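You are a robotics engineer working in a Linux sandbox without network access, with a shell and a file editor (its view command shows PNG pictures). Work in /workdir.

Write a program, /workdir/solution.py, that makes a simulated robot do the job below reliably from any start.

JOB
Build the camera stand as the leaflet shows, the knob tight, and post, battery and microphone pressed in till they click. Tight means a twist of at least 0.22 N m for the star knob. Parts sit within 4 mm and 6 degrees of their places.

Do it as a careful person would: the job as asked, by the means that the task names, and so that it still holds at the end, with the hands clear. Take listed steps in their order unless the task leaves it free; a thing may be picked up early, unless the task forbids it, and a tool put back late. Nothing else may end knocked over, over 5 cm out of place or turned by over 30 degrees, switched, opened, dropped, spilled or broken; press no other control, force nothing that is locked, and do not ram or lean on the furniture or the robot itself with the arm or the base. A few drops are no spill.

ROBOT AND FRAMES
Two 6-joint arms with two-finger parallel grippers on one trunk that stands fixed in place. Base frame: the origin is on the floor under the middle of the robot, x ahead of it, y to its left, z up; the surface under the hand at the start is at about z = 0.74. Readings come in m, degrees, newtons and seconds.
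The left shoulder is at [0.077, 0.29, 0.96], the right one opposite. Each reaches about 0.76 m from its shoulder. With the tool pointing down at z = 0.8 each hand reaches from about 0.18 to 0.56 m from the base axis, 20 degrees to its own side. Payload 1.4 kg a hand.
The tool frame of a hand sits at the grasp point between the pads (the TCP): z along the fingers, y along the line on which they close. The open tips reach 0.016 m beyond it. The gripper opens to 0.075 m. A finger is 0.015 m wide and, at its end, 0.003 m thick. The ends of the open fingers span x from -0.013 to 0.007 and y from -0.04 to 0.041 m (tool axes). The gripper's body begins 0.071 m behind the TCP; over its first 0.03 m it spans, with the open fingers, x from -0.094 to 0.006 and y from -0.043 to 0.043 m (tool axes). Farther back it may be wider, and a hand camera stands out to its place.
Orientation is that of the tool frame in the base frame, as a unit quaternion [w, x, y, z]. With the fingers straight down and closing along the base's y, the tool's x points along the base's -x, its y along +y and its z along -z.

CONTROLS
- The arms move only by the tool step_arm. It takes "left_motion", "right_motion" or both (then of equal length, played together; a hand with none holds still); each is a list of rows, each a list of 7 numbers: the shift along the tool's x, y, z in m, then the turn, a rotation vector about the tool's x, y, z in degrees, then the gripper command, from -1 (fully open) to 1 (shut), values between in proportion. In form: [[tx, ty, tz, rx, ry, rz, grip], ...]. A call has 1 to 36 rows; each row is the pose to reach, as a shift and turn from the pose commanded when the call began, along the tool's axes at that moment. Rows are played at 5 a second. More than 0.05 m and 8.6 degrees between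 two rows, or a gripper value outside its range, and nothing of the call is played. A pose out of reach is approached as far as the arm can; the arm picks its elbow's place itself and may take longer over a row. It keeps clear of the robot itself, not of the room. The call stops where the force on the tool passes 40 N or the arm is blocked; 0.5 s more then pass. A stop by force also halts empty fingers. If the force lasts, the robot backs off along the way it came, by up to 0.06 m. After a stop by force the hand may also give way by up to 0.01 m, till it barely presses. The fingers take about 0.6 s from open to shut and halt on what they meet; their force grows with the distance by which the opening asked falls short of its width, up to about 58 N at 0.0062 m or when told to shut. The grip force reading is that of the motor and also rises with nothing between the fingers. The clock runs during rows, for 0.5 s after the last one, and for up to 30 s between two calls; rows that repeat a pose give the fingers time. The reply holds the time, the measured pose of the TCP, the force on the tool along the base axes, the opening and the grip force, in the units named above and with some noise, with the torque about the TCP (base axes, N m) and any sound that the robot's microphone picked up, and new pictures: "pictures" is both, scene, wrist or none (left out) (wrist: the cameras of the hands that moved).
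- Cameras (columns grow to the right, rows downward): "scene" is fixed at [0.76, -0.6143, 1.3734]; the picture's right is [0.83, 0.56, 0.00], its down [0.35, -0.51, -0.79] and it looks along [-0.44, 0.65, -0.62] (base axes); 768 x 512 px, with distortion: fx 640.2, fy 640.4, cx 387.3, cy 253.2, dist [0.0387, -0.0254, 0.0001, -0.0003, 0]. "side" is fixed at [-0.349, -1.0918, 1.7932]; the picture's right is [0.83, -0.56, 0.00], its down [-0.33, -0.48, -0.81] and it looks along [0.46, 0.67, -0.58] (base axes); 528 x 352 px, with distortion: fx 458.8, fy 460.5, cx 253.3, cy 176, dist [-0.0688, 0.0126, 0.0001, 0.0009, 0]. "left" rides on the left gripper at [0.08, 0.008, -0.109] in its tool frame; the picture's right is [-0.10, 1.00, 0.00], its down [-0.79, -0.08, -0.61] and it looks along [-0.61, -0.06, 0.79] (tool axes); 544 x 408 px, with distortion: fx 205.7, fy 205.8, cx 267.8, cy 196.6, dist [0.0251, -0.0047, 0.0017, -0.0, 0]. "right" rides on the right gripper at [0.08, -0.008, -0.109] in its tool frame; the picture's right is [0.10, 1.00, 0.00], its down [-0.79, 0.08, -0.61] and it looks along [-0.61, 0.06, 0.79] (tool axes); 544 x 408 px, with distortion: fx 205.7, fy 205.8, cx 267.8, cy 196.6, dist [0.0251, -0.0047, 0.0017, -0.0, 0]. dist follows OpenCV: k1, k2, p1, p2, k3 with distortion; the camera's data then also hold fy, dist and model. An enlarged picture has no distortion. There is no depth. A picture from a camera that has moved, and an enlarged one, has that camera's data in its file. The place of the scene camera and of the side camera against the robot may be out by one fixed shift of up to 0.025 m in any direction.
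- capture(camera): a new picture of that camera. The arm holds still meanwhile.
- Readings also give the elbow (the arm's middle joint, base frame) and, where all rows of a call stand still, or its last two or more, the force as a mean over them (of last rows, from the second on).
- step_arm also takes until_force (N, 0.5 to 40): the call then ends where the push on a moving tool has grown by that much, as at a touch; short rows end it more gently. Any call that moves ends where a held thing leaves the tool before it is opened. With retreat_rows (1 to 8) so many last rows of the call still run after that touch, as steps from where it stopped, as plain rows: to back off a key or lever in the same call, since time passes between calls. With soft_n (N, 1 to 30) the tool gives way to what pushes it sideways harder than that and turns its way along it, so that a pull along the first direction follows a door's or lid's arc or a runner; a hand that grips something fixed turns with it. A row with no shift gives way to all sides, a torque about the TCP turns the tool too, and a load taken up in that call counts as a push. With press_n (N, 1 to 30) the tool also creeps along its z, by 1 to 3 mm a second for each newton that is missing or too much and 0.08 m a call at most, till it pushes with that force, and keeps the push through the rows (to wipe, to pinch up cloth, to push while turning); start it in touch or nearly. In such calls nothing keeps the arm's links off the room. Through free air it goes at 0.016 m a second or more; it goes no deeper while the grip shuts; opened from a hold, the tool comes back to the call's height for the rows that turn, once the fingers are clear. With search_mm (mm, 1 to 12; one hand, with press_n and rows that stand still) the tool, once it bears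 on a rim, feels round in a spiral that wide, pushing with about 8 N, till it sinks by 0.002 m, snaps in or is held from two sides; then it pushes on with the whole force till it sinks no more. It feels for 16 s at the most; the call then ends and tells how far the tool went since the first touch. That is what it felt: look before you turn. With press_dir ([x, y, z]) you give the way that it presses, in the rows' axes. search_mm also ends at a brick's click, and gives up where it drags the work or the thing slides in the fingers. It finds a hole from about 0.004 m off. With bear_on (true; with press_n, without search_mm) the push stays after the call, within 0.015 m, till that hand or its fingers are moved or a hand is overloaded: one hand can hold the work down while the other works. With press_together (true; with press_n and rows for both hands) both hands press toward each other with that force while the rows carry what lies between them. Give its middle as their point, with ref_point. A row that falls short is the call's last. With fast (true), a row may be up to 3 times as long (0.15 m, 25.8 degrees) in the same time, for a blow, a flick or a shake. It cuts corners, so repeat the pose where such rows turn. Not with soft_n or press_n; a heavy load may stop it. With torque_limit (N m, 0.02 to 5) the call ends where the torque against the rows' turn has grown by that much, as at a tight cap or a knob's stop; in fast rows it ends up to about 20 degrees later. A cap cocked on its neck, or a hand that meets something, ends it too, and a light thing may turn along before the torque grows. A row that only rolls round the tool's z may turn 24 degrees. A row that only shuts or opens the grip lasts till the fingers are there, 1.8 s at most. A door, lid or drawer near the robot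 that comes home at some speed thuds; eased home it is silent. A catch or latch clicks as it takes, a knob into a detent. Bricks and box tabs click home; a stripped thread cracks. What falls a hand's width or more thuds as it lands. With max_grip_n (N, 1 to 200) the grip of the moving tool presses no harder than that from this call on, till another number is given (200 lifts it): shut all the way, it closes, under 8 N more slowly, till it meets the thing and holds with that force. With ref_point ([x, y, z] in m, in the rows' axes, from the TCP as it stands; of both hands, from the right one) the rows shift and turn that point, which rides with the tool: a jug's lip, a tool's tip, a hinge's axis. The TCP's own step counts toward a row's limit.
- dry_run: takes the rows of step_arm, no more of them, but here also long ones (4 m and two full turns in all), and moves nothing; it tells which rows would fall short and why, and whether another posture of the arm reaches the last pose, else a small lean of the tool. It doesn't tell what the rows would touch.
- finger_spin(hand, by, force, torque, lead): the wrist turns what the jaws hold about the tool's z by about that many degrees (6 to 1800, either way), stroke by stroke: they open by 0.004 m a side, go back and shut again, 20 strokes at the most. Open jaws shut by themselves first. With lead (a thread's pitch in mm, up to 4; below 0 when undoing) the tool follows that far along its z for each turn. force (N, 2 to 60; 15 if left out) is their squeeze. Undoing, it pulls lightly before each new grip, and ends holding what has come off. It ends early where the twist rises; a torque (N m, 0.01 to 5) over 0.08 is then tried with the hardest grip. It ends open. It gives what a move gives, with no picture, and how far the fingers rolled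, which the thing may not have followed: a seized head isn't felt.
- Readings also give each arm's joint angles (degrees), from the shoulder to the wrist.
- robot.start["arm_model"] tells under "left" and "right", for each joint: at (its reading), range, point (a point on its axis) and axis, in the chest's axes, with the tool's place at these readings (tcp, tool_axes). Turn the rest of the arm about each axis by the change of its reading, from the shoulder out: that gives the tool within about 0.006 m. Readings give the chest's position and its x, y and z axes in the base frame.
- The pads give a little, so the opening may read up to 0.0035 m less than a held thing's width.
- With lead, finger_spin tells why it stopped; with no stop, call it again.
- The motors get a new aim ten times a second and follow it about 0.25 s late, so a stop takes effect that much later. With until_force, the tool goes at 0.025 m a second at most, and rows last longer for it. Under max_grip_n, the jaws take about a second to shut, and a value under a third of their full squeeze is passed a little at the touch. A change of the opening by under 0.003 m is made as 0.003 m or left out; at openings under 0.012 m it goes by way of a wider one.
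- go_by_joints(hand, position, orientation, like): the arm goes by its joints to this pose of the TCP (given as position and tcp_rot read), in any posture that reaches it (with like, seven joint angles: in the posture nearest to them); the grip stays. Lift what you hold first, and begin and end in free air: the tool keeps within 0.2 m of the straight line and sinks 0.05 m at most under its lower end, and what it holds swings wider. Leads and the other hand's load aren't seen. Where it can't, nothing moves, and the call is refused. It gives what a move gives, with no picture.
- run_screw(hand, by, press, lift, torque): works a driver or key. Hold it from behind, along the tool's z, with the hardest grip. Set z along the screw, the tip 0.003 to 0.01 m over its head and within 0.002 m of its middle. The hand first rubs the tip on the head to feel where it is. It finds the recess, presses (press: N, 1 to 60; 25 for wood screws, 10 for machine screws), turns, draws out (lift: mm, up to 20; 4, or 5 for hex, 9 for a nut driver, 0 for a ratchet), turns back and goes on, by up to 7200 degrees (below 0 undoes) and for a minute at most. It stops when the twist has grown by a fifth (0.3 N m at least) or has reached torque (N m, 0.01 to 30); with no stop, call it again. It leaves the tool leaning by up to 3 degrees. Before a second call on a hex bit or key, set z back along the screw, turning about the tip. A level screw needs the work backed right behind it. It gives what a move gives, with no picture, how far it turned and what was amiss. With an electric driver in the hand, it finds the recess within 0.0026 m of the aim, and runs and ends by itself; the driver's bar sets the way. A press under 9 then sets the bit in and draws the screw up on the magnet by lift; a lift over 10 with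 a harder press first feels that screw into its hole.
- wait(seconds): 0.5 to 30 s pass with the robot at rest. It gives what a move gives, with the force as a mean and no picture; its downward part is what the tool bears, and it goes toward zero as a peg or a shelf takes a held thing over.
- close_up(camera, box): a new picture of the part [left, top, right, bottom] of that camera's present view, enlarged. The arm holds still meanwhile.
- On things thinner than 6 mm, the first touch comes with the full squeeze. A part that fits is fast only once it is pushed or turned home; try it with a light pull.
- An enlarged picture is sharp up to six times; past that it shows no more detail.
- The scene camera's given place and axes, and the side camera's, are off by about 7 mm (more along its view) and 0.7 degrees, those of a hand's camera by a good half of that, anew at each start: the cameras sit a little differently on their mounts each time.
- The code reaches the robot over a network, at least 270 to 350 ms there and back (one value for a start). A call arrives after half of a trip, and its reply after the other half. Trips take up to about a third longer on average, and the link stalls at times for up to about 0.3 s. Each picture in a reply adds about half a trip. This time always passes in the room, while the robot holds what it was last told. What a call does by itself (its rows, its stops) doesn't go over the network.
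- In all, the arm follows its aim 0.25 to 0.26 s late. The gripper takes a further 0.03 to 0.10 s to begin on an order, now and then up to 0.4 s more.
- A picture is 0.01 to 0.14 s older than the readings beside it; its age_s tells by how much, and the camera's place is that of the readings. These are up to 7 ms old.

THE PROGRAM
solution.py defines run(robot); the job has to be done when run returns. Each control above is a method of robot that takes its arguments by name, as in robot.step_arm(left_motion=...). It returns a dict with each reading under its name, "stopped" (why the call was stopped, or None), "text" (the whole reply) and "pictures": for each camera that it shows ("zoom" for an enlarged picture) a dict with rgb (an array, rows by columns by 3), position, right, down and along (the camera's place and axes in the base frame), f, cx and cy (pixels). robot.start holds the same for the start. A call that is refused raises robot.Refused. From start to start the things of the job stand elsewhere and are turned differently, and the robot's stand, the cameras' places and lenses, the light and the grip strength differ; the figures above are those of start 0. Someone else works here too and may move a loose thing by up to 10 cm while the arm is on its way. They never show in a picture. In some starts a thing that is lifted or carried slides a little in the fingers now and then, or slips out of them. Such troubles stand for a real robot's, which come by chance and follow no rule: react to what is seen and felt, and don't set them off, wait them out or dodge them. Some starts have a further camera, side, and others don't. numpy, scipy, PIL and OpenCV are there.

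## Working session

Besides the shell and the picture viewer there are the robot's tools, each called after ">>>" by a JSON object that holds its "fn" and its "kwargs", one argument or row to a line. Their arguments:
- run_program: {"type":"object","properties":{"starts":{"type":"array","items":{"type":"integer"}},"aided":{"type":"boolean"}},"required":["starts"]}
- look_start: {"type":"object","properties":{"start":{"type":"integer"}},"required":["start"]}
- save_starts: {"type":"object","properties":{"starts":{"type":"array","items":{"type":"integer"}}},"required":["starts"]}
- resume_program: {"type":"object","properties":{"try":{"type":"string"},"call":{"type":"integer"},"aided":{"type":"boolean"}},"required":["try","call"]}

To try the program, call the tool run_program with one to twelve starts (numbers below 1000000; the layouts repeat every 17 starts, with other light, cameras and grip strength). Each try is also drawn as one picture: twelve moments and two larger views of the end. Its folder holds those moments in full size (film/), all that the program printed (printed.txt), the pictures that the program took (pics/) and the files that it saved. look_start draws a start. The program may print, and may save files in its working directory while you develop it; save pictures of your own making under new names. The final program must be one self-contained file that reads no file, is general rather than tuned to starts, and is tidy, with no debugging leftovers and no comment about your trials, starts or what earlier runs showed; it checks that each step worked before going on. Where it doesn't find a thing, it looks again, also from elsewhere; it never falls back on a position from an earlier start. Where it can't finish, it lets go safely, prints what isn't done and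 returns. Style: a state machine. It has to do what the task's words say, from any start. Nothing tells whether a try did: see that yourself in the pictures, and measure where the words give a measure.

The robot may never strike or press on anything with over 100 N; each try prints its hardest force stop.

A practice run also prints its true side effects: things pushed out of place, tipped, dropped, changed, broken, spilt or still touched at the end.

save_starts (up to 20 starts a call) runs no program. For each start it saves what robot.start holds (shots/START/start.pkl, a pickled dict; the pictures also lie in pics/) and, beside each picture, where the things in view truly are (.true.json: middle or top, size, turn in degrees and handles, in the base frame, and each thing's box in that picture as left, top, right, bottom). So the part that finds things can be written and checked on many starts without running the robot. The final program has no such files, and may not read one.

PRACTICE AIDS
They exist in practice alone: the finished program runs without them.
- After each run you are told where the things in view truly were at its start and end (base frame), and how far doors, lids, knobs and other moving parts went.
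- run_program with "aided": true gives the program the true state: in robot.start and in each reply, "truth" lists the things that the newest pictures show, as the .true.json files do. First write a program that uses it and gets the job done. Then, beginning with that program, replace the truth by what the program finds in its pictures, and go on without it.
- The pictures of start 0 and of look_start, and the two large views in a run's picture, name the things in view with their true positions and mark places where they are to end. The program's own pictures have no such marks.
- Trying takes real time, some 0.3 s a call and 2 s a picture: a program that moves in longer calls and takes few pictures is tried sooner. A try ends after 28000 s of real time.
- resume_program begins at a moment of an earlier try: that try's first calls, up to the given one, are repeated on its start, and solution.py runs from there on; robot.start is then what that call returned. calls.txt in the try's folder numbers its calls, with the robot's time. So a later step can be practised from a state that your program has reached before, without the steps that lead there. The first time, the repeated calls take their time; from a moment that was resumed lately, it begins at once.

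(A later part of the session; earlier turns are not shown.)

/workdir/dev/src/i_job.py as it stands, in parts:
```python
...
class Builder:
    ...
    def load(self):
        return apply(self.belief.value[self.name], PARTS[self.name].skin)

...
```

View /workdir/start0/pics/000_scene.png

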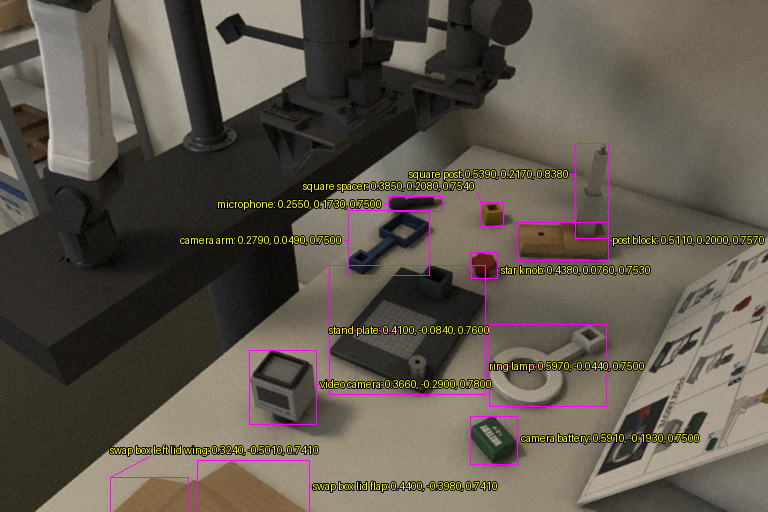

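```bash
cd /workdir; ls runs/010_start0 | head -20; grep -v '^[0-9]*   fit\|guesses\|mark' runs/010_start0/log.txt | cut -c1-190 | sed -n 1,110p
```

```text
calls.txt
film
film.png
log.txt
moves.pkl
ov
pics
printed.txt
solution.py
0 == survey None
0 fingers left 0.72
0 fingers right 0.81
9     mv l 10 [ 285.3  255.8 1029.6] lead [-0.18 -0.2   0.14 -0.2  -0.35 -0.38] F [ 1.4 -0.5  1.1] w75.0
12     mv r 10 [ 289.1 -249.1 1033. ] lead [-0.28 -0.2   0.38 -0.27 -0.34 -0.58] F [0.9 1.  1.7] w75.0
12 fingers left 0.82
12 fingers right 0.89
12 belief plate [409.0, -83.0, 760.0] -85 block [508.0, 204.0, 757.0] -58 post [536.0, 220.0, 838.0] -57 lamp [596.0, -42.0, 750.0] -113 spacer [382.0, 210.0, 754.0] 43 arm [276.0, 50.0, 750
12 == next_step None
12 == choose post
12 plan post 0 False ('left', 0.18, np.float64(0.016), [-0.0, -3.0, 128.0], 'skew', 0, 'tilt', 8, None)
12 plan post 0 False ('left', 0.18, np.float64(0.016), [-0.0, -3.0, 128.0], 'skew', 0, 'tilt', 8, None)
12 == approach post
24     mv l 2 [ 283.1  253.4 1029.2] lead [-0.18 -0.19  0.07 -0.19 -0.25 -0.18] F [-0.  -0.3 -0.3] w31.1
29     mv l 16 [528.4 214.9 918.1] lead [-0.16  0.94 -1.2   0.92  0.23  0.33] F [-6.3  1.1 -1.6] w31.1
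32     mv l 7 [529.9 217.4 897.8] lead [-0.25 -0.74  0.9  -0.79 -0.44 -0.15] F [ 4.8 -1.4  0.4] w31.1
36     mv l 7 [532.1 217.7 874.5] lead [-0.28 -0.57  0.49 -0.34 -0.08 -0.05] F [ 2.6 -0.4  0.6] w31.1
36 pick miss [-0.73 -0.21  0.52] [ 0.08 -0.01 -0.13]
36 == grasp post
38     mv l 2 [532.8 220.5 874.9] lead [-0.06 -0.05 -0.46  0.36  0.01 -0.04] F [ 0.2 -0.5  0.5] w15.5
38 grasped 0.0155 0.016
40     mv l 8 [530.5 220.4 910.9] lead [-0.1   0.5  -2.01  1.18 -0.15 -0.01] F [-5.   0.8 -2.9] w15.5
40 == carry post
40 plan post 0 False ('left', 0.09, np.float64(0.016), [0.0, -2.0, 127.0], 'skew', 0, 'tilt', 7, None)
46     mv l 16 [399.5  -8.2 912.1] lead [ 0.16 -0.05 -1.15  0.21 -0.11 -0.04] F [-3.   2.8 -3. ] w15.5
46 == insert post
46 misplaced [ 0.12  0.1  34.61] [-0.33  0.19 -0.08] sigma [0.18 0.15 0.23] [0.13 0.11 0.32]
50     mv l 6 [397.8  -6.5 911.6] lead [ 0.07 -0.8  -0.84  0.3  -0.07  0.14] F [ 1.1 -0.4 -2.2] w15.5
50 lowered 34.0 [-1.19 -0.36 32.72] [-0.09  0.09 -0.07] [ 1.1  -0.41 -2.21]
50 misplaced [-1.24 -1.   32.56] [-0.19  0.14 -0.34] sigma [0.16 0.13 0.2 ] [0.11 0.11 0.26]
54     mv l 6 [397.4  -7.5 911.4] lead [ 0.13 -0.26 -0.86  0.39  0.08  0.11] F [ 0.2 -0.1 -2. ] w15.5
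54 lowered 32.5 [ 0.19 -0.83 32.71] [-0.17 -0.09  0.15] [ 0.23 -0.08 -1.98]
54   shifted post post
54   shifted post post
54 misplaced [ 1.96 -2.16 35.27] [-0.71 -0.77  0.15] sigma [0.74 0.74 0.82] [0.4  0.35 0.29]
58     mv l 7 [398.3  -6.8 907.7] lead [ 0.17 -0.36 -0.   -0.11  0.24  0.11] F [ 0.4  0.5 -1.3] w15.5
58 lowered 31.5 [-0.81  0.39 31.73] [-0.07  0.17 -0.09] [ 0.41  0.52 -1.32]
60     mv l 6 [397.7  -6.8 907.6] lead [ 0.17 -1.16  0.28 -0.43 -0.04  0.14] F [-1.8  2.  -2.5] w15.5
60 lowered 31.0 [-0.9  -0.58 31.66] [-0.24  0.17 -0.  ] [-1.8   2.03 -2.47]
60   shifted post post
60 misplaced [-1.47  0.34 30.52] [0.14 0.5  0.15] sigma [0.6  0.62 0.72] [0.35 0.29 0.28]
64     mv l 6 [397.5  -7.4 906.3] lead [-0.1  -0.97 -0.37  0.17 -0.57 -0.05] F [ 2.7 -2.8 -1.4] w15.5
64 lowered 30.5 [-0.66  0.04 29.7 ] [ 0.17  0.23 -0.26] [ 2.71 -2.81 -1.45]
66     mv l 6 [397.2  -8.8 907.4] lead [-0.06 -0.43 -0.41  0.13 -0.17  0.02] F [ 0.3 -0.1 -1.5] w15.5
66 lowered 30.0 [ 1.52 -0.89 30.83] [-0.05 -0.14  0.  ] [ 0.27 -0.09 -1.5 ]
68     mv l 6 [396.7  -7.5 906.7] lead [-0.13 -0.56 -0.14 -0.11 -0.05 -0.26] F [ 1.9 -2.2 -1.1] w15.5
68 lowered 30.0 [-0.4  -1.5  30.11] [-0.16  0.15  0.05] [ 1.88 -2.21 -1.14]
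71     mv l 8 [397.9  -8.1 897.3] lead [-0.06 -0.78  0.29 -0.55  0.   -0.29] F [ 0.8 -1.2 -1.3] w15.5
71 lowered 20.0 [ 0.83 -0.15 20.74] [-0.08 -0.09  0.12] [ 0.77 -1.23 -1.33]
71   shifted post post
71   shifted post post
71 misplaced [ 2.07 -1.58 19.32] [-0.68 -0.64  0.11] sigma [0.76 0.76 5.67] [0.4  0.37 0.29]
71 == slide_home post
76     mv l 12 [397.4  -7.7 879.2] lead [ 0.09  0.09  0.47 -1.04  0.7   0.13] F [ 2.9 -2.5  3.2] w15.5
76 lowered -3.0 [ 0.71 -0.51  2.04] [-0.22 -0.38  0.03] [ 2.9  -2.47  3.24]
76   shifted post post
76 misplaced [ 0.57 -0.11  1.75] [0.42 0.02 0.1 ] sigma [0.63 0.67 0.73] [0.37 0.31 0.28]
81     mv l 7 [396.9  -8.8 878.1] lead [ 0.01  0.87  0.77 -0.05  0.32 -0.19] F [-0.8  1.7  1.7] w15.5
81 push 5 [ 0.63 -0.78  1.28] [-0.81  1.74  1.71]
83     mv l 7 [396.6  -8.5 876.9] lead [ 0.02  2.41  1.61 -0.01  0.59 -0.11] F [ 0.2 -0.1  7.5] w15.5
83 push 10 [-0.21 -1.48  0.09] [ 0.17 -0.13  7.48]
85     mv l 7 [396.5  -8.4 876.2] lead [ 0.05  4.33  2.02  0.36  0.96 -0.14] F [ 0.8 -1.  13.2] w15.5
85 push 15 [-0.26 -1.64 -0.65] [ 0.83 -0.95 13.25]
88     mv l 7 [396.6  -8.3 874.3] lead [-0.02  5.67  3.1   0.33  1.28 -0.04] F [ 0.1  0.3 17.3] w15.5 heard: snap
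88 push 20 [-0.6  -1.63 -2.54] [ 0.13  0.29 17.28]
90     mv l 7 [395.5  -7.6 872.5] lead [-0.08  7.34  3.83  0.09  1.66 -0.17] F [ 1.  -0.7 22.8] w15.5
90 push 25 [-1.81 -3.13 -4.37] [ 1.05 -0.73 22.78]
92     mv l 7 [395.   -7.  870.4] lead [ 0.06  8.68  5.01 -0.44  1.99 -0.03] F [-0.9  0.4 26.9] w15.5
92 push 30 [-3.12 -4.1  -6.4 ] [-0.88  0.42 26.87]
92 misplaced [-0.51  0.23 -5.03] [0.04 0.42 0.06] sigma [0.18 0.16 0.72] [0.14 0.13 0.21]
92 == release post
97     mv l 7 [400.  -10.  878.6] lead [ 0.    0.49  0.29 -0.03 -0.02 -0.17] F [-2.1  2.2 -0.4] w15.5
98     mv l 2 [400.2  -9.9 878.5] lead [-0.04  0.49  0.29 -0.03 -0.1  -0.27] F [-1.   1.1  0.2] w30.7
101     mv l 9 [386.9  -9.7 957.6] lead [ 0.1   0.61 -0.89  0.47  0.11  0.26] F [-2.2  2.6 -1.8] w30.7
101   shifted plate plate
101 seated post [0.73 0.85 1.05] [ 0.15 -0.13 -0.59]
101 belief plate [405.0, -83.0, 760.0] -85 block [504.0, 203.0, 757.0] -58 post [399.0, -9.0, 843.0] -85 lamp [592.0, -41.0, 750.0] -113 spacer [379.0, 210.0, 754.0] 43 arm [273.0, 50.0, 750
101 == next_step post
101 == choose lamp
101 plan lamp 0 False ('left', 3.27, np.float64(0.03), [0.0, -8.0, 29.0], 'skew', 0, 'tilt', 37, None)
101 plan lamp 0 False ('left', 3.27, np.float64(0.03), [0.0, -8.0, 29.0], 'skew', 0, 'tilt', 37, None)
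101 == approach lamp
106     mv l 2 [386.3 -10.7 958.2] lead [ 0.06 -0.19  0.7  -0.45  0.12  0.26] F [-2.9  3.  -1.7] w44.5
109     mv l 14 [581.7  37.7 807.9] lead [-0.07  0.43  0.31 -0.36  0.03 -0.26] F [ 0.2 -0.3  1.1] w44.5
113     mv l 7 [599.4  31.2 786.9] lead [-0.19  0.34 -0.19 -0.11  0.04 -0.03] F [-4.2  2.1  0.3] w44.5
117     mv l 6 [611.1  26.3 769.5] lead [-0.17  0.32 -0.02 -0.11 -0.11 -0.1 ] F [-6.4  3.2  0.8] w44.5
117 pick miss [ 0.31 -0.32 -0.43] [-0.05  0.27  0.05]
117 == grasp lamp
119     mv l 2 [611.7  26.2 769.8] lead [-0.2   0.32 -0.05  0.06 -0.21 -0.1 ] F [-1.4  0.6  0.3] w28.8
119 grasped 0.0288 0.03
121     mv l 6 [612.6  26.5 785.7] lead [-0.06 -0.9  -0.15 -0.41 -0.14  0.25] F [ 2.4 -1.2 -1.6] w28.8
121 == carry lamp
121 plan lamp 0 False ('left', 0.92, np.float64(0.03), [-0.0, -9.0, 30.0], 'skew', 0, 'tilt', 37, None)
128     mv l 20 [390.8  -6.  969.9] lead [ 0.05  0.14 -0.61 -0.32  0.17  0.34] F [-0.6  1.6 -1.4] w28.8
128 == insert lamp
128 misplaced [-1.71 -2.01 84.32] [-0.15  0.11  0.48] sigma [0.37 0.41 0.29] [0.25 0.15 0.34]
133     mv l 6 [391.3  -8.5 972. ] lead [-0.07 -0.01 -0.32 -0.75 -0.15 -0.17] F [-1.5  2.2 -1.3] w28.8
133 lowered 86.0 [ 0.04 -0.63 86.16] [ 0.    0.21 -0.19] [-1.54  2.17 -1.27]
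133 misplaced [-0.4  -0.21 85.91] [ 0.14  0.19 -0.08] sigma [0.18 0.16 0.16] [0.17 0.11 0.26]
138     mv l 10 [390.8  -8.7 956.5] lead [-0.08 -0.02  0.23 -1.1  -0.08  0.22] F [ 0.3 -1.  -0.3] w28.8
138 lowered 70.5 [-0.13 -0.56 70.54] [-0.06  0.08 -0.07] [ 0.31 -0.95 -0.28]
138   shifted lamp lamp
138 misplaced [ 0.19 -0.68 70.78] [-1.   -0.31  0.1 ] sigma [0.14 0.11 0.17] [0.21 0.12 0.23]
143     mv l 7 [392.3  -7.5 955.4] lead [ 0.22 -0.55 -0.23 -0.51  0.58  0.26] F [ 1.8 -2.4 -0.4] w28.8
143 lowered 69.5 [-1.45  1.59 69.86] [ 0.06 -0.22 -0.  ] [ 1.75 -2.44 -0.44]
145     mv l 6 [390.6  -9.2 952.3] lead [ 0.24 -0.06 -0.36 -0.56  0.4   0.18] F [-1.6  2.8 -1.7] w28.8
145 lowered 69.0 [-0.1  -0.47 66.63] [-0.42  0.1   0.21] [-1.57  2.84 -1.67]
145 misplaced [-0.23 -0.48 66.64] [-0.36  0.09  0.18] sigma [0.19 0.11 0.19] [0.16 0.11 0.21]
150     mv l 6 [390.9  -8.5 954.8] lead [ 0.09 -0.88  0.16 -0.97  0.24 -0.11] F [ 1.8 -2.2 -0.5] w28.8
150 lowered 68.5 [-0.9  -0.06 69.1 ] [-0.1   0.14  0.09] [ 1.78 -2.15 -0.51]
```

```bash
cd /workdir; grep -v '^[0-9]*   fit\|guesses\|mark\| mv ' runs/010_start0/log.txt | cut -c1-170 | awk '/== choose knob/,/== choose battery/' | head -70
```

```text
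363 == choose knob
363 plan knob 0 False ('left', 0.35, np.float64(0.033), [-2.0, 3.0, 27.0], 'skew', 0, 'tilt', 15, None)
363 plan knob 0 False ('left', 0.35, np.float64(0.033), [-2.0, 3.0, 27.0], 'skew', 0, 'tilt', 15, None)
363 == approach knob
369   shifted plate plate
377 pick miss [-1.29 -0.05  1.  ] [-0.03 -0.27 -0.07]
380 pick miss [ 0.59 -0.43  0.76] [ 0.01 -0.02 -0.01]
380 == grasp knob
382 grasped 0.038 0.033
384   shifted knob knob
384 == carry knob
384 plan knob 0 False ('left', 0.15, np.float64(0.033), [-2.0, 4.0, 26.0], 'skew', 0, 'tilt', 14, None)
392 == insert knob
392 misplaced [-1.29 -1.   21.12] [-0.84  0.58  0.94] sigma [0.38 0.47 0.22] [0.23 0.23 0.33]
398 lowered 18.0 [ 0.09 -0.3  18.91] [ 0.08 -0.14 -0.09] [ 1.92 -1.59  0.42]
398 misplaced [ 0.21 -0.31 18.73] [-0.06 -0.07  0.11] sigma [0.38 0.49 0.23] [0.19 0.19 0.3 ]
401 lowered 16.5 [ 0.19 -0.29 18.14] [-0.08 -0.04  0.02] [-0.81  0.96 -0.36]
401 misplaced [ 0.16 -0.36 18.26] [-0.13 -0.02  0.15] sigma [0.38 0.49 0.24] [0.17 0.17 0.28]
405 lowered 15.5 [ 0.36 -0.26 15.74] [-0.13 -0.05 -0.07] [ 1.88 -2.    0.66]
407 lowered 15.0 [-0.36 -0.46 14.61] [-0.17  0.12 -0.04] [-1.01  0.7  -1.05]
407 misplaced [-0.07 -0.57 14.53] [-0.19  0.11  0.02] sigma [0.37 0.52 0.25] [0.17 0.16 0.27]
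410 lowered 14.5 [-0.58 -0.09 13.66] [0.03 0.16 0.07] [ 2.48 -2.41  1.21]
412 lowered 14.0 [-0.15  0.33 12.64] [0.1  0.09 0.07] [ 0.33 -0.25 -0.33]
414 lowered 14.0 [-0.43  0.03 13.35] [0.05 0.13 0.06] [-0.66  0.93 -1.27]
417 lowered 4.0 [ 0.26 -0.02  7.88] [ 0.12 -0.2  -0.09] [ 3.62 -2.76  3.14]
417 misplaced [-0.4   0.96  7.85] [ 0.2  -0.16  0.15] sigma [0.37 0.56 0.28] [0.17 0.16 0.27]
417 == slide_home knob
421 lowered -3.0 [-1.    2.03  7.41] [ 0.97 -0.44 -0.19] [-0.51 -0.06  3.39]
421   shifted knob knob
421 misplaced [-0.48  0.96  7.86] [-0.3  -0.04  0.15] sigma [0.37 0.56 0.29] [0.23 0.23 0.32]
425 push 4 [-1.16  1.3   7.63] [-1.22  0.95  2.44]
425 misplaced [-0.69  0.98  7.73] [-0.05  0.2   0.05] sigma [0.37 0.57 0.29] [0.19 0.19 0.29]
425 == tighten knob
425 == release knob
433 seated knob [-0.36  0.86  7.74] [-0.09  0.39  1.01]
433 belief plate [408.0, -84.0, 760.0] -85 block [508.0, 202.0, 757.0] -58 post [402.0, -10.0, 843.0] -85 lamp [409.0, -80.0, 861.0] -84 spacer [402.0, -10.0, 888.0] -85 
433 == next_step knob
433 == choose camera
433 plan camera 0 False ('right', 1.15, np.float64(0.056), [0.0, -3.0, 58.0], 'skew', 0, 'tilt', 0, None)
438 plan camera 0 False ('right', 0.43, np.float64(0.056), [0.0, -2.0, 63.0], 'skew', 0, 'tilt', 8, None)
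438 == approach camera
450 pick miss [0.5  0.99 0.88] [-0.13  0.04  0.27]
450 == grasp camera
452 grasped 0.0556 0.056
454 == carry camera
454 plan camera 0 False ('right', 0.08, np.float64(0.056), [0.0, -2.0, 62.0], 'skew', 0, 'tilt', 7, None)
462 == insert camera
462 misplaced [ 1.61 -1.03 42.35] [-0.04 -0.22 -0.23] sigma [0.2  0.14 0.13] [0.21 0.16 0.15]
467 lowered 43.0 [ 0.77 -0.79 42.12] [-0.17 -0.18 -0.16] [-0.82 -0.94 -2.07]
467 misplaced [ 0.84 -0.94 41.83] [-0.19 -0.18 -0.25] sigma [0.17 0.12 0.12] [0.17 0.13 0.12]
473 lowered 19.5 [ 0.57  0.02 19.45] [ 0.4   0.04 -0.12] [ 2.75  1.06 -0.87]
473   shifted camera camera
473   shifted camera camera
473 misplaced [ 1.56 -0.42 18.92] [-0.26 -0.2   0.03] sigma [0.3  0.25 0.16] [0.26 0.26 0.18]
477 lowered 18.5 [ 0.34 -0.84 18.08] [-0.15 -0.15  0.01] [ 1.59  0.39 -1.54]
479 lowered 18.0 [ 0.38 -0.91 17.89] [-0.11 -0.13  0.11] [-0.29 -0.33 -2.73]
479   shifted camera camera
479   shifted camera camera
479 misplaced [ 0.36 -1.15 18.28] [-0.21 -0.1   0.08] sigma [0.3  0.24 0.15] [0.24 0.25 0.18]
484 lowered 17.5 [ 0.04 -0.52 18.16] [-0.08 -0.04 -0.01] [ 0.45  0.26 -1.36]
486 lowered 17.0 [ 0.02 -0.01 17.74] [ 0.01 -0.03  0.1 ] [ 0.55  0.27 -1.54]
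488 lowered 7.0 [-0.01  0.86  6.78] [ 0.11  0.03 -0.01] [ 1.47  0.53 -1.16]
488   shifted camera camera
488 misplaced [-0.   -0.74  8.34] [-0.23 -0.07  0.13] sigma [0.17 0.23 0.15] [0.22 0.15 0.15]
488 == slide_home camera
493 lowered -3.0 [ 0.07 -0.59  1.88] [-0.03  0.03  0.04] [2.27 0.69 1.23]
493 misplaced [ 0.2  -0.66  2.36] [ 0.03 -0.07  0.01] sigma [0.15 0.2  0.17] [0.17 0.13 0.13]
498 push 4 [ 0.68 -0.78  1.88] [-0.1  -0.12  1.65]
498 misplaced [ 0.5  -0.46  2.22] [ 0.2  -0.18 -0.03] sigma [0.14 0.18 0.18] [0.15 0.12 0.11]
498 == release camera
```

View /workdir/runs/010_start0/film.png

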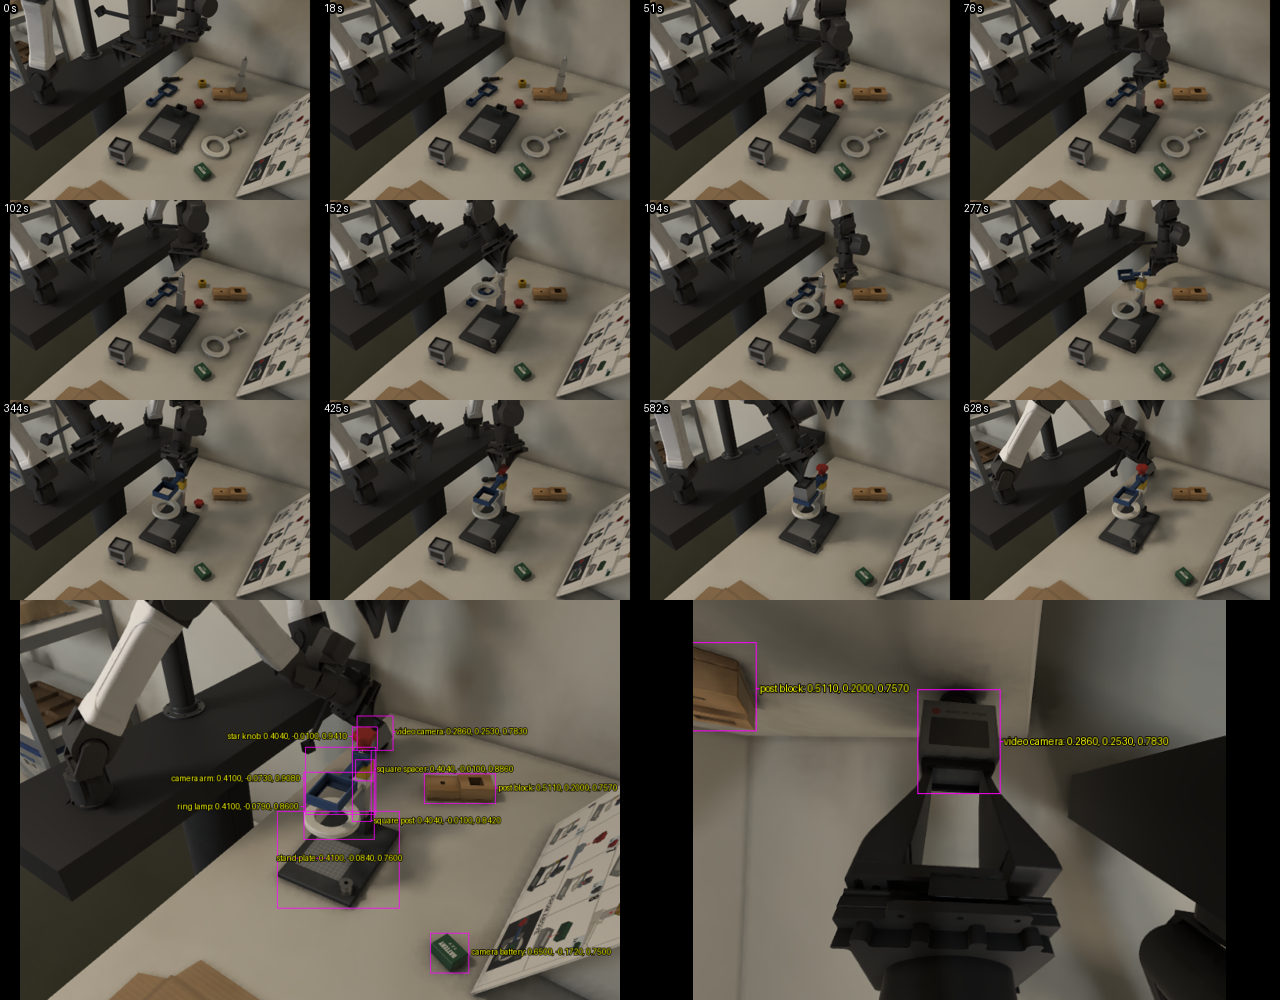

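```bash
cd /workdir; head -5 runs/010_start0/calls.txt | cut -c1-200; tail -3 runs/010_start0/calls.txt | cut -c1-200; grep -n 'stop\|heard\|reach' runs/010_start0/log.txt | cut -c1-330 | head; cat runs/010_start0/printed.txt | head -20 | cut -c1-400; python3 -c "
import pickle;s=pickle.load(open('shots/0/start.pkl','rb'));print(s.keys())"
```

```text
1 1.6 s close_up
2 4.0 s close_up
3 4.6 s close_up
4 5.6 s close_up
5 9.0 s step_arm
431 622.8 s step_arm
432 623.1 s close_up
433 627.5 s step_arm
175:88     mv l 7 [396.6  -8.3 874.3] lead [-0.02  5.67  3.1   0.33  1.28 -0.04] F [ 0.1  0.3 17.3] w15.5 heard: snap
902:606     mv r 17 [253.6 162.  827.3] lead [ 0.37  2.85  1.03  3.23 -0.93  0.1 ] F [-0.7 -2.6  7.2] w35.5 heard: thud, thud
916:628     mv r 13 [273.9 221.1 823.1] lead [ 0.1   5.67  2.93 12.84 -0.46  0.24] F [-1.3 -3.1 13.5] w35.3 stopped in row 13 (right hand): the arm was blocked (hand on something outside); the commanded pose is now the measured one
936:    raise Mishap(reply["stopped"] or "out of reach")
937:<run_path>.Mishap: stopped in row 13 (right hand): the arm was blocked (hand on something outside); the commanded pose is now the measured one
EXCEPTION ~^^^^^^^^^^^^^^^^^^^^^^^^^^^^^^^^^^^^^^^^^^^^^^^^^^^^^^^^^^^^^
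  File "solution.py", line 1844, in play
    raise Mishap(reply["stopped"] or "out of reach")
<run_path>.Mishap: stopped in row 13 (right hand): the arm was blocked (hand on something outside); the commanded pose is now the measured one

dict_keys(['stopped', 'text', 'time_s', 'left_position', 'left_tcp_rot', 'left_ft_force', 'left_ft_torque', 'left_grip_width', 'left_grasp_force', 'left_joint angles', 'left_elbow', 'right_position', 'right_tcp_rot', 'right_ft_force', 'right_ft_torque', 'right_grip_width', 'right_grasp_force', 'right_joint angles', 'right_elbow', 'chest position', 'chest axes', 'pictures', 'arm_model'])
```

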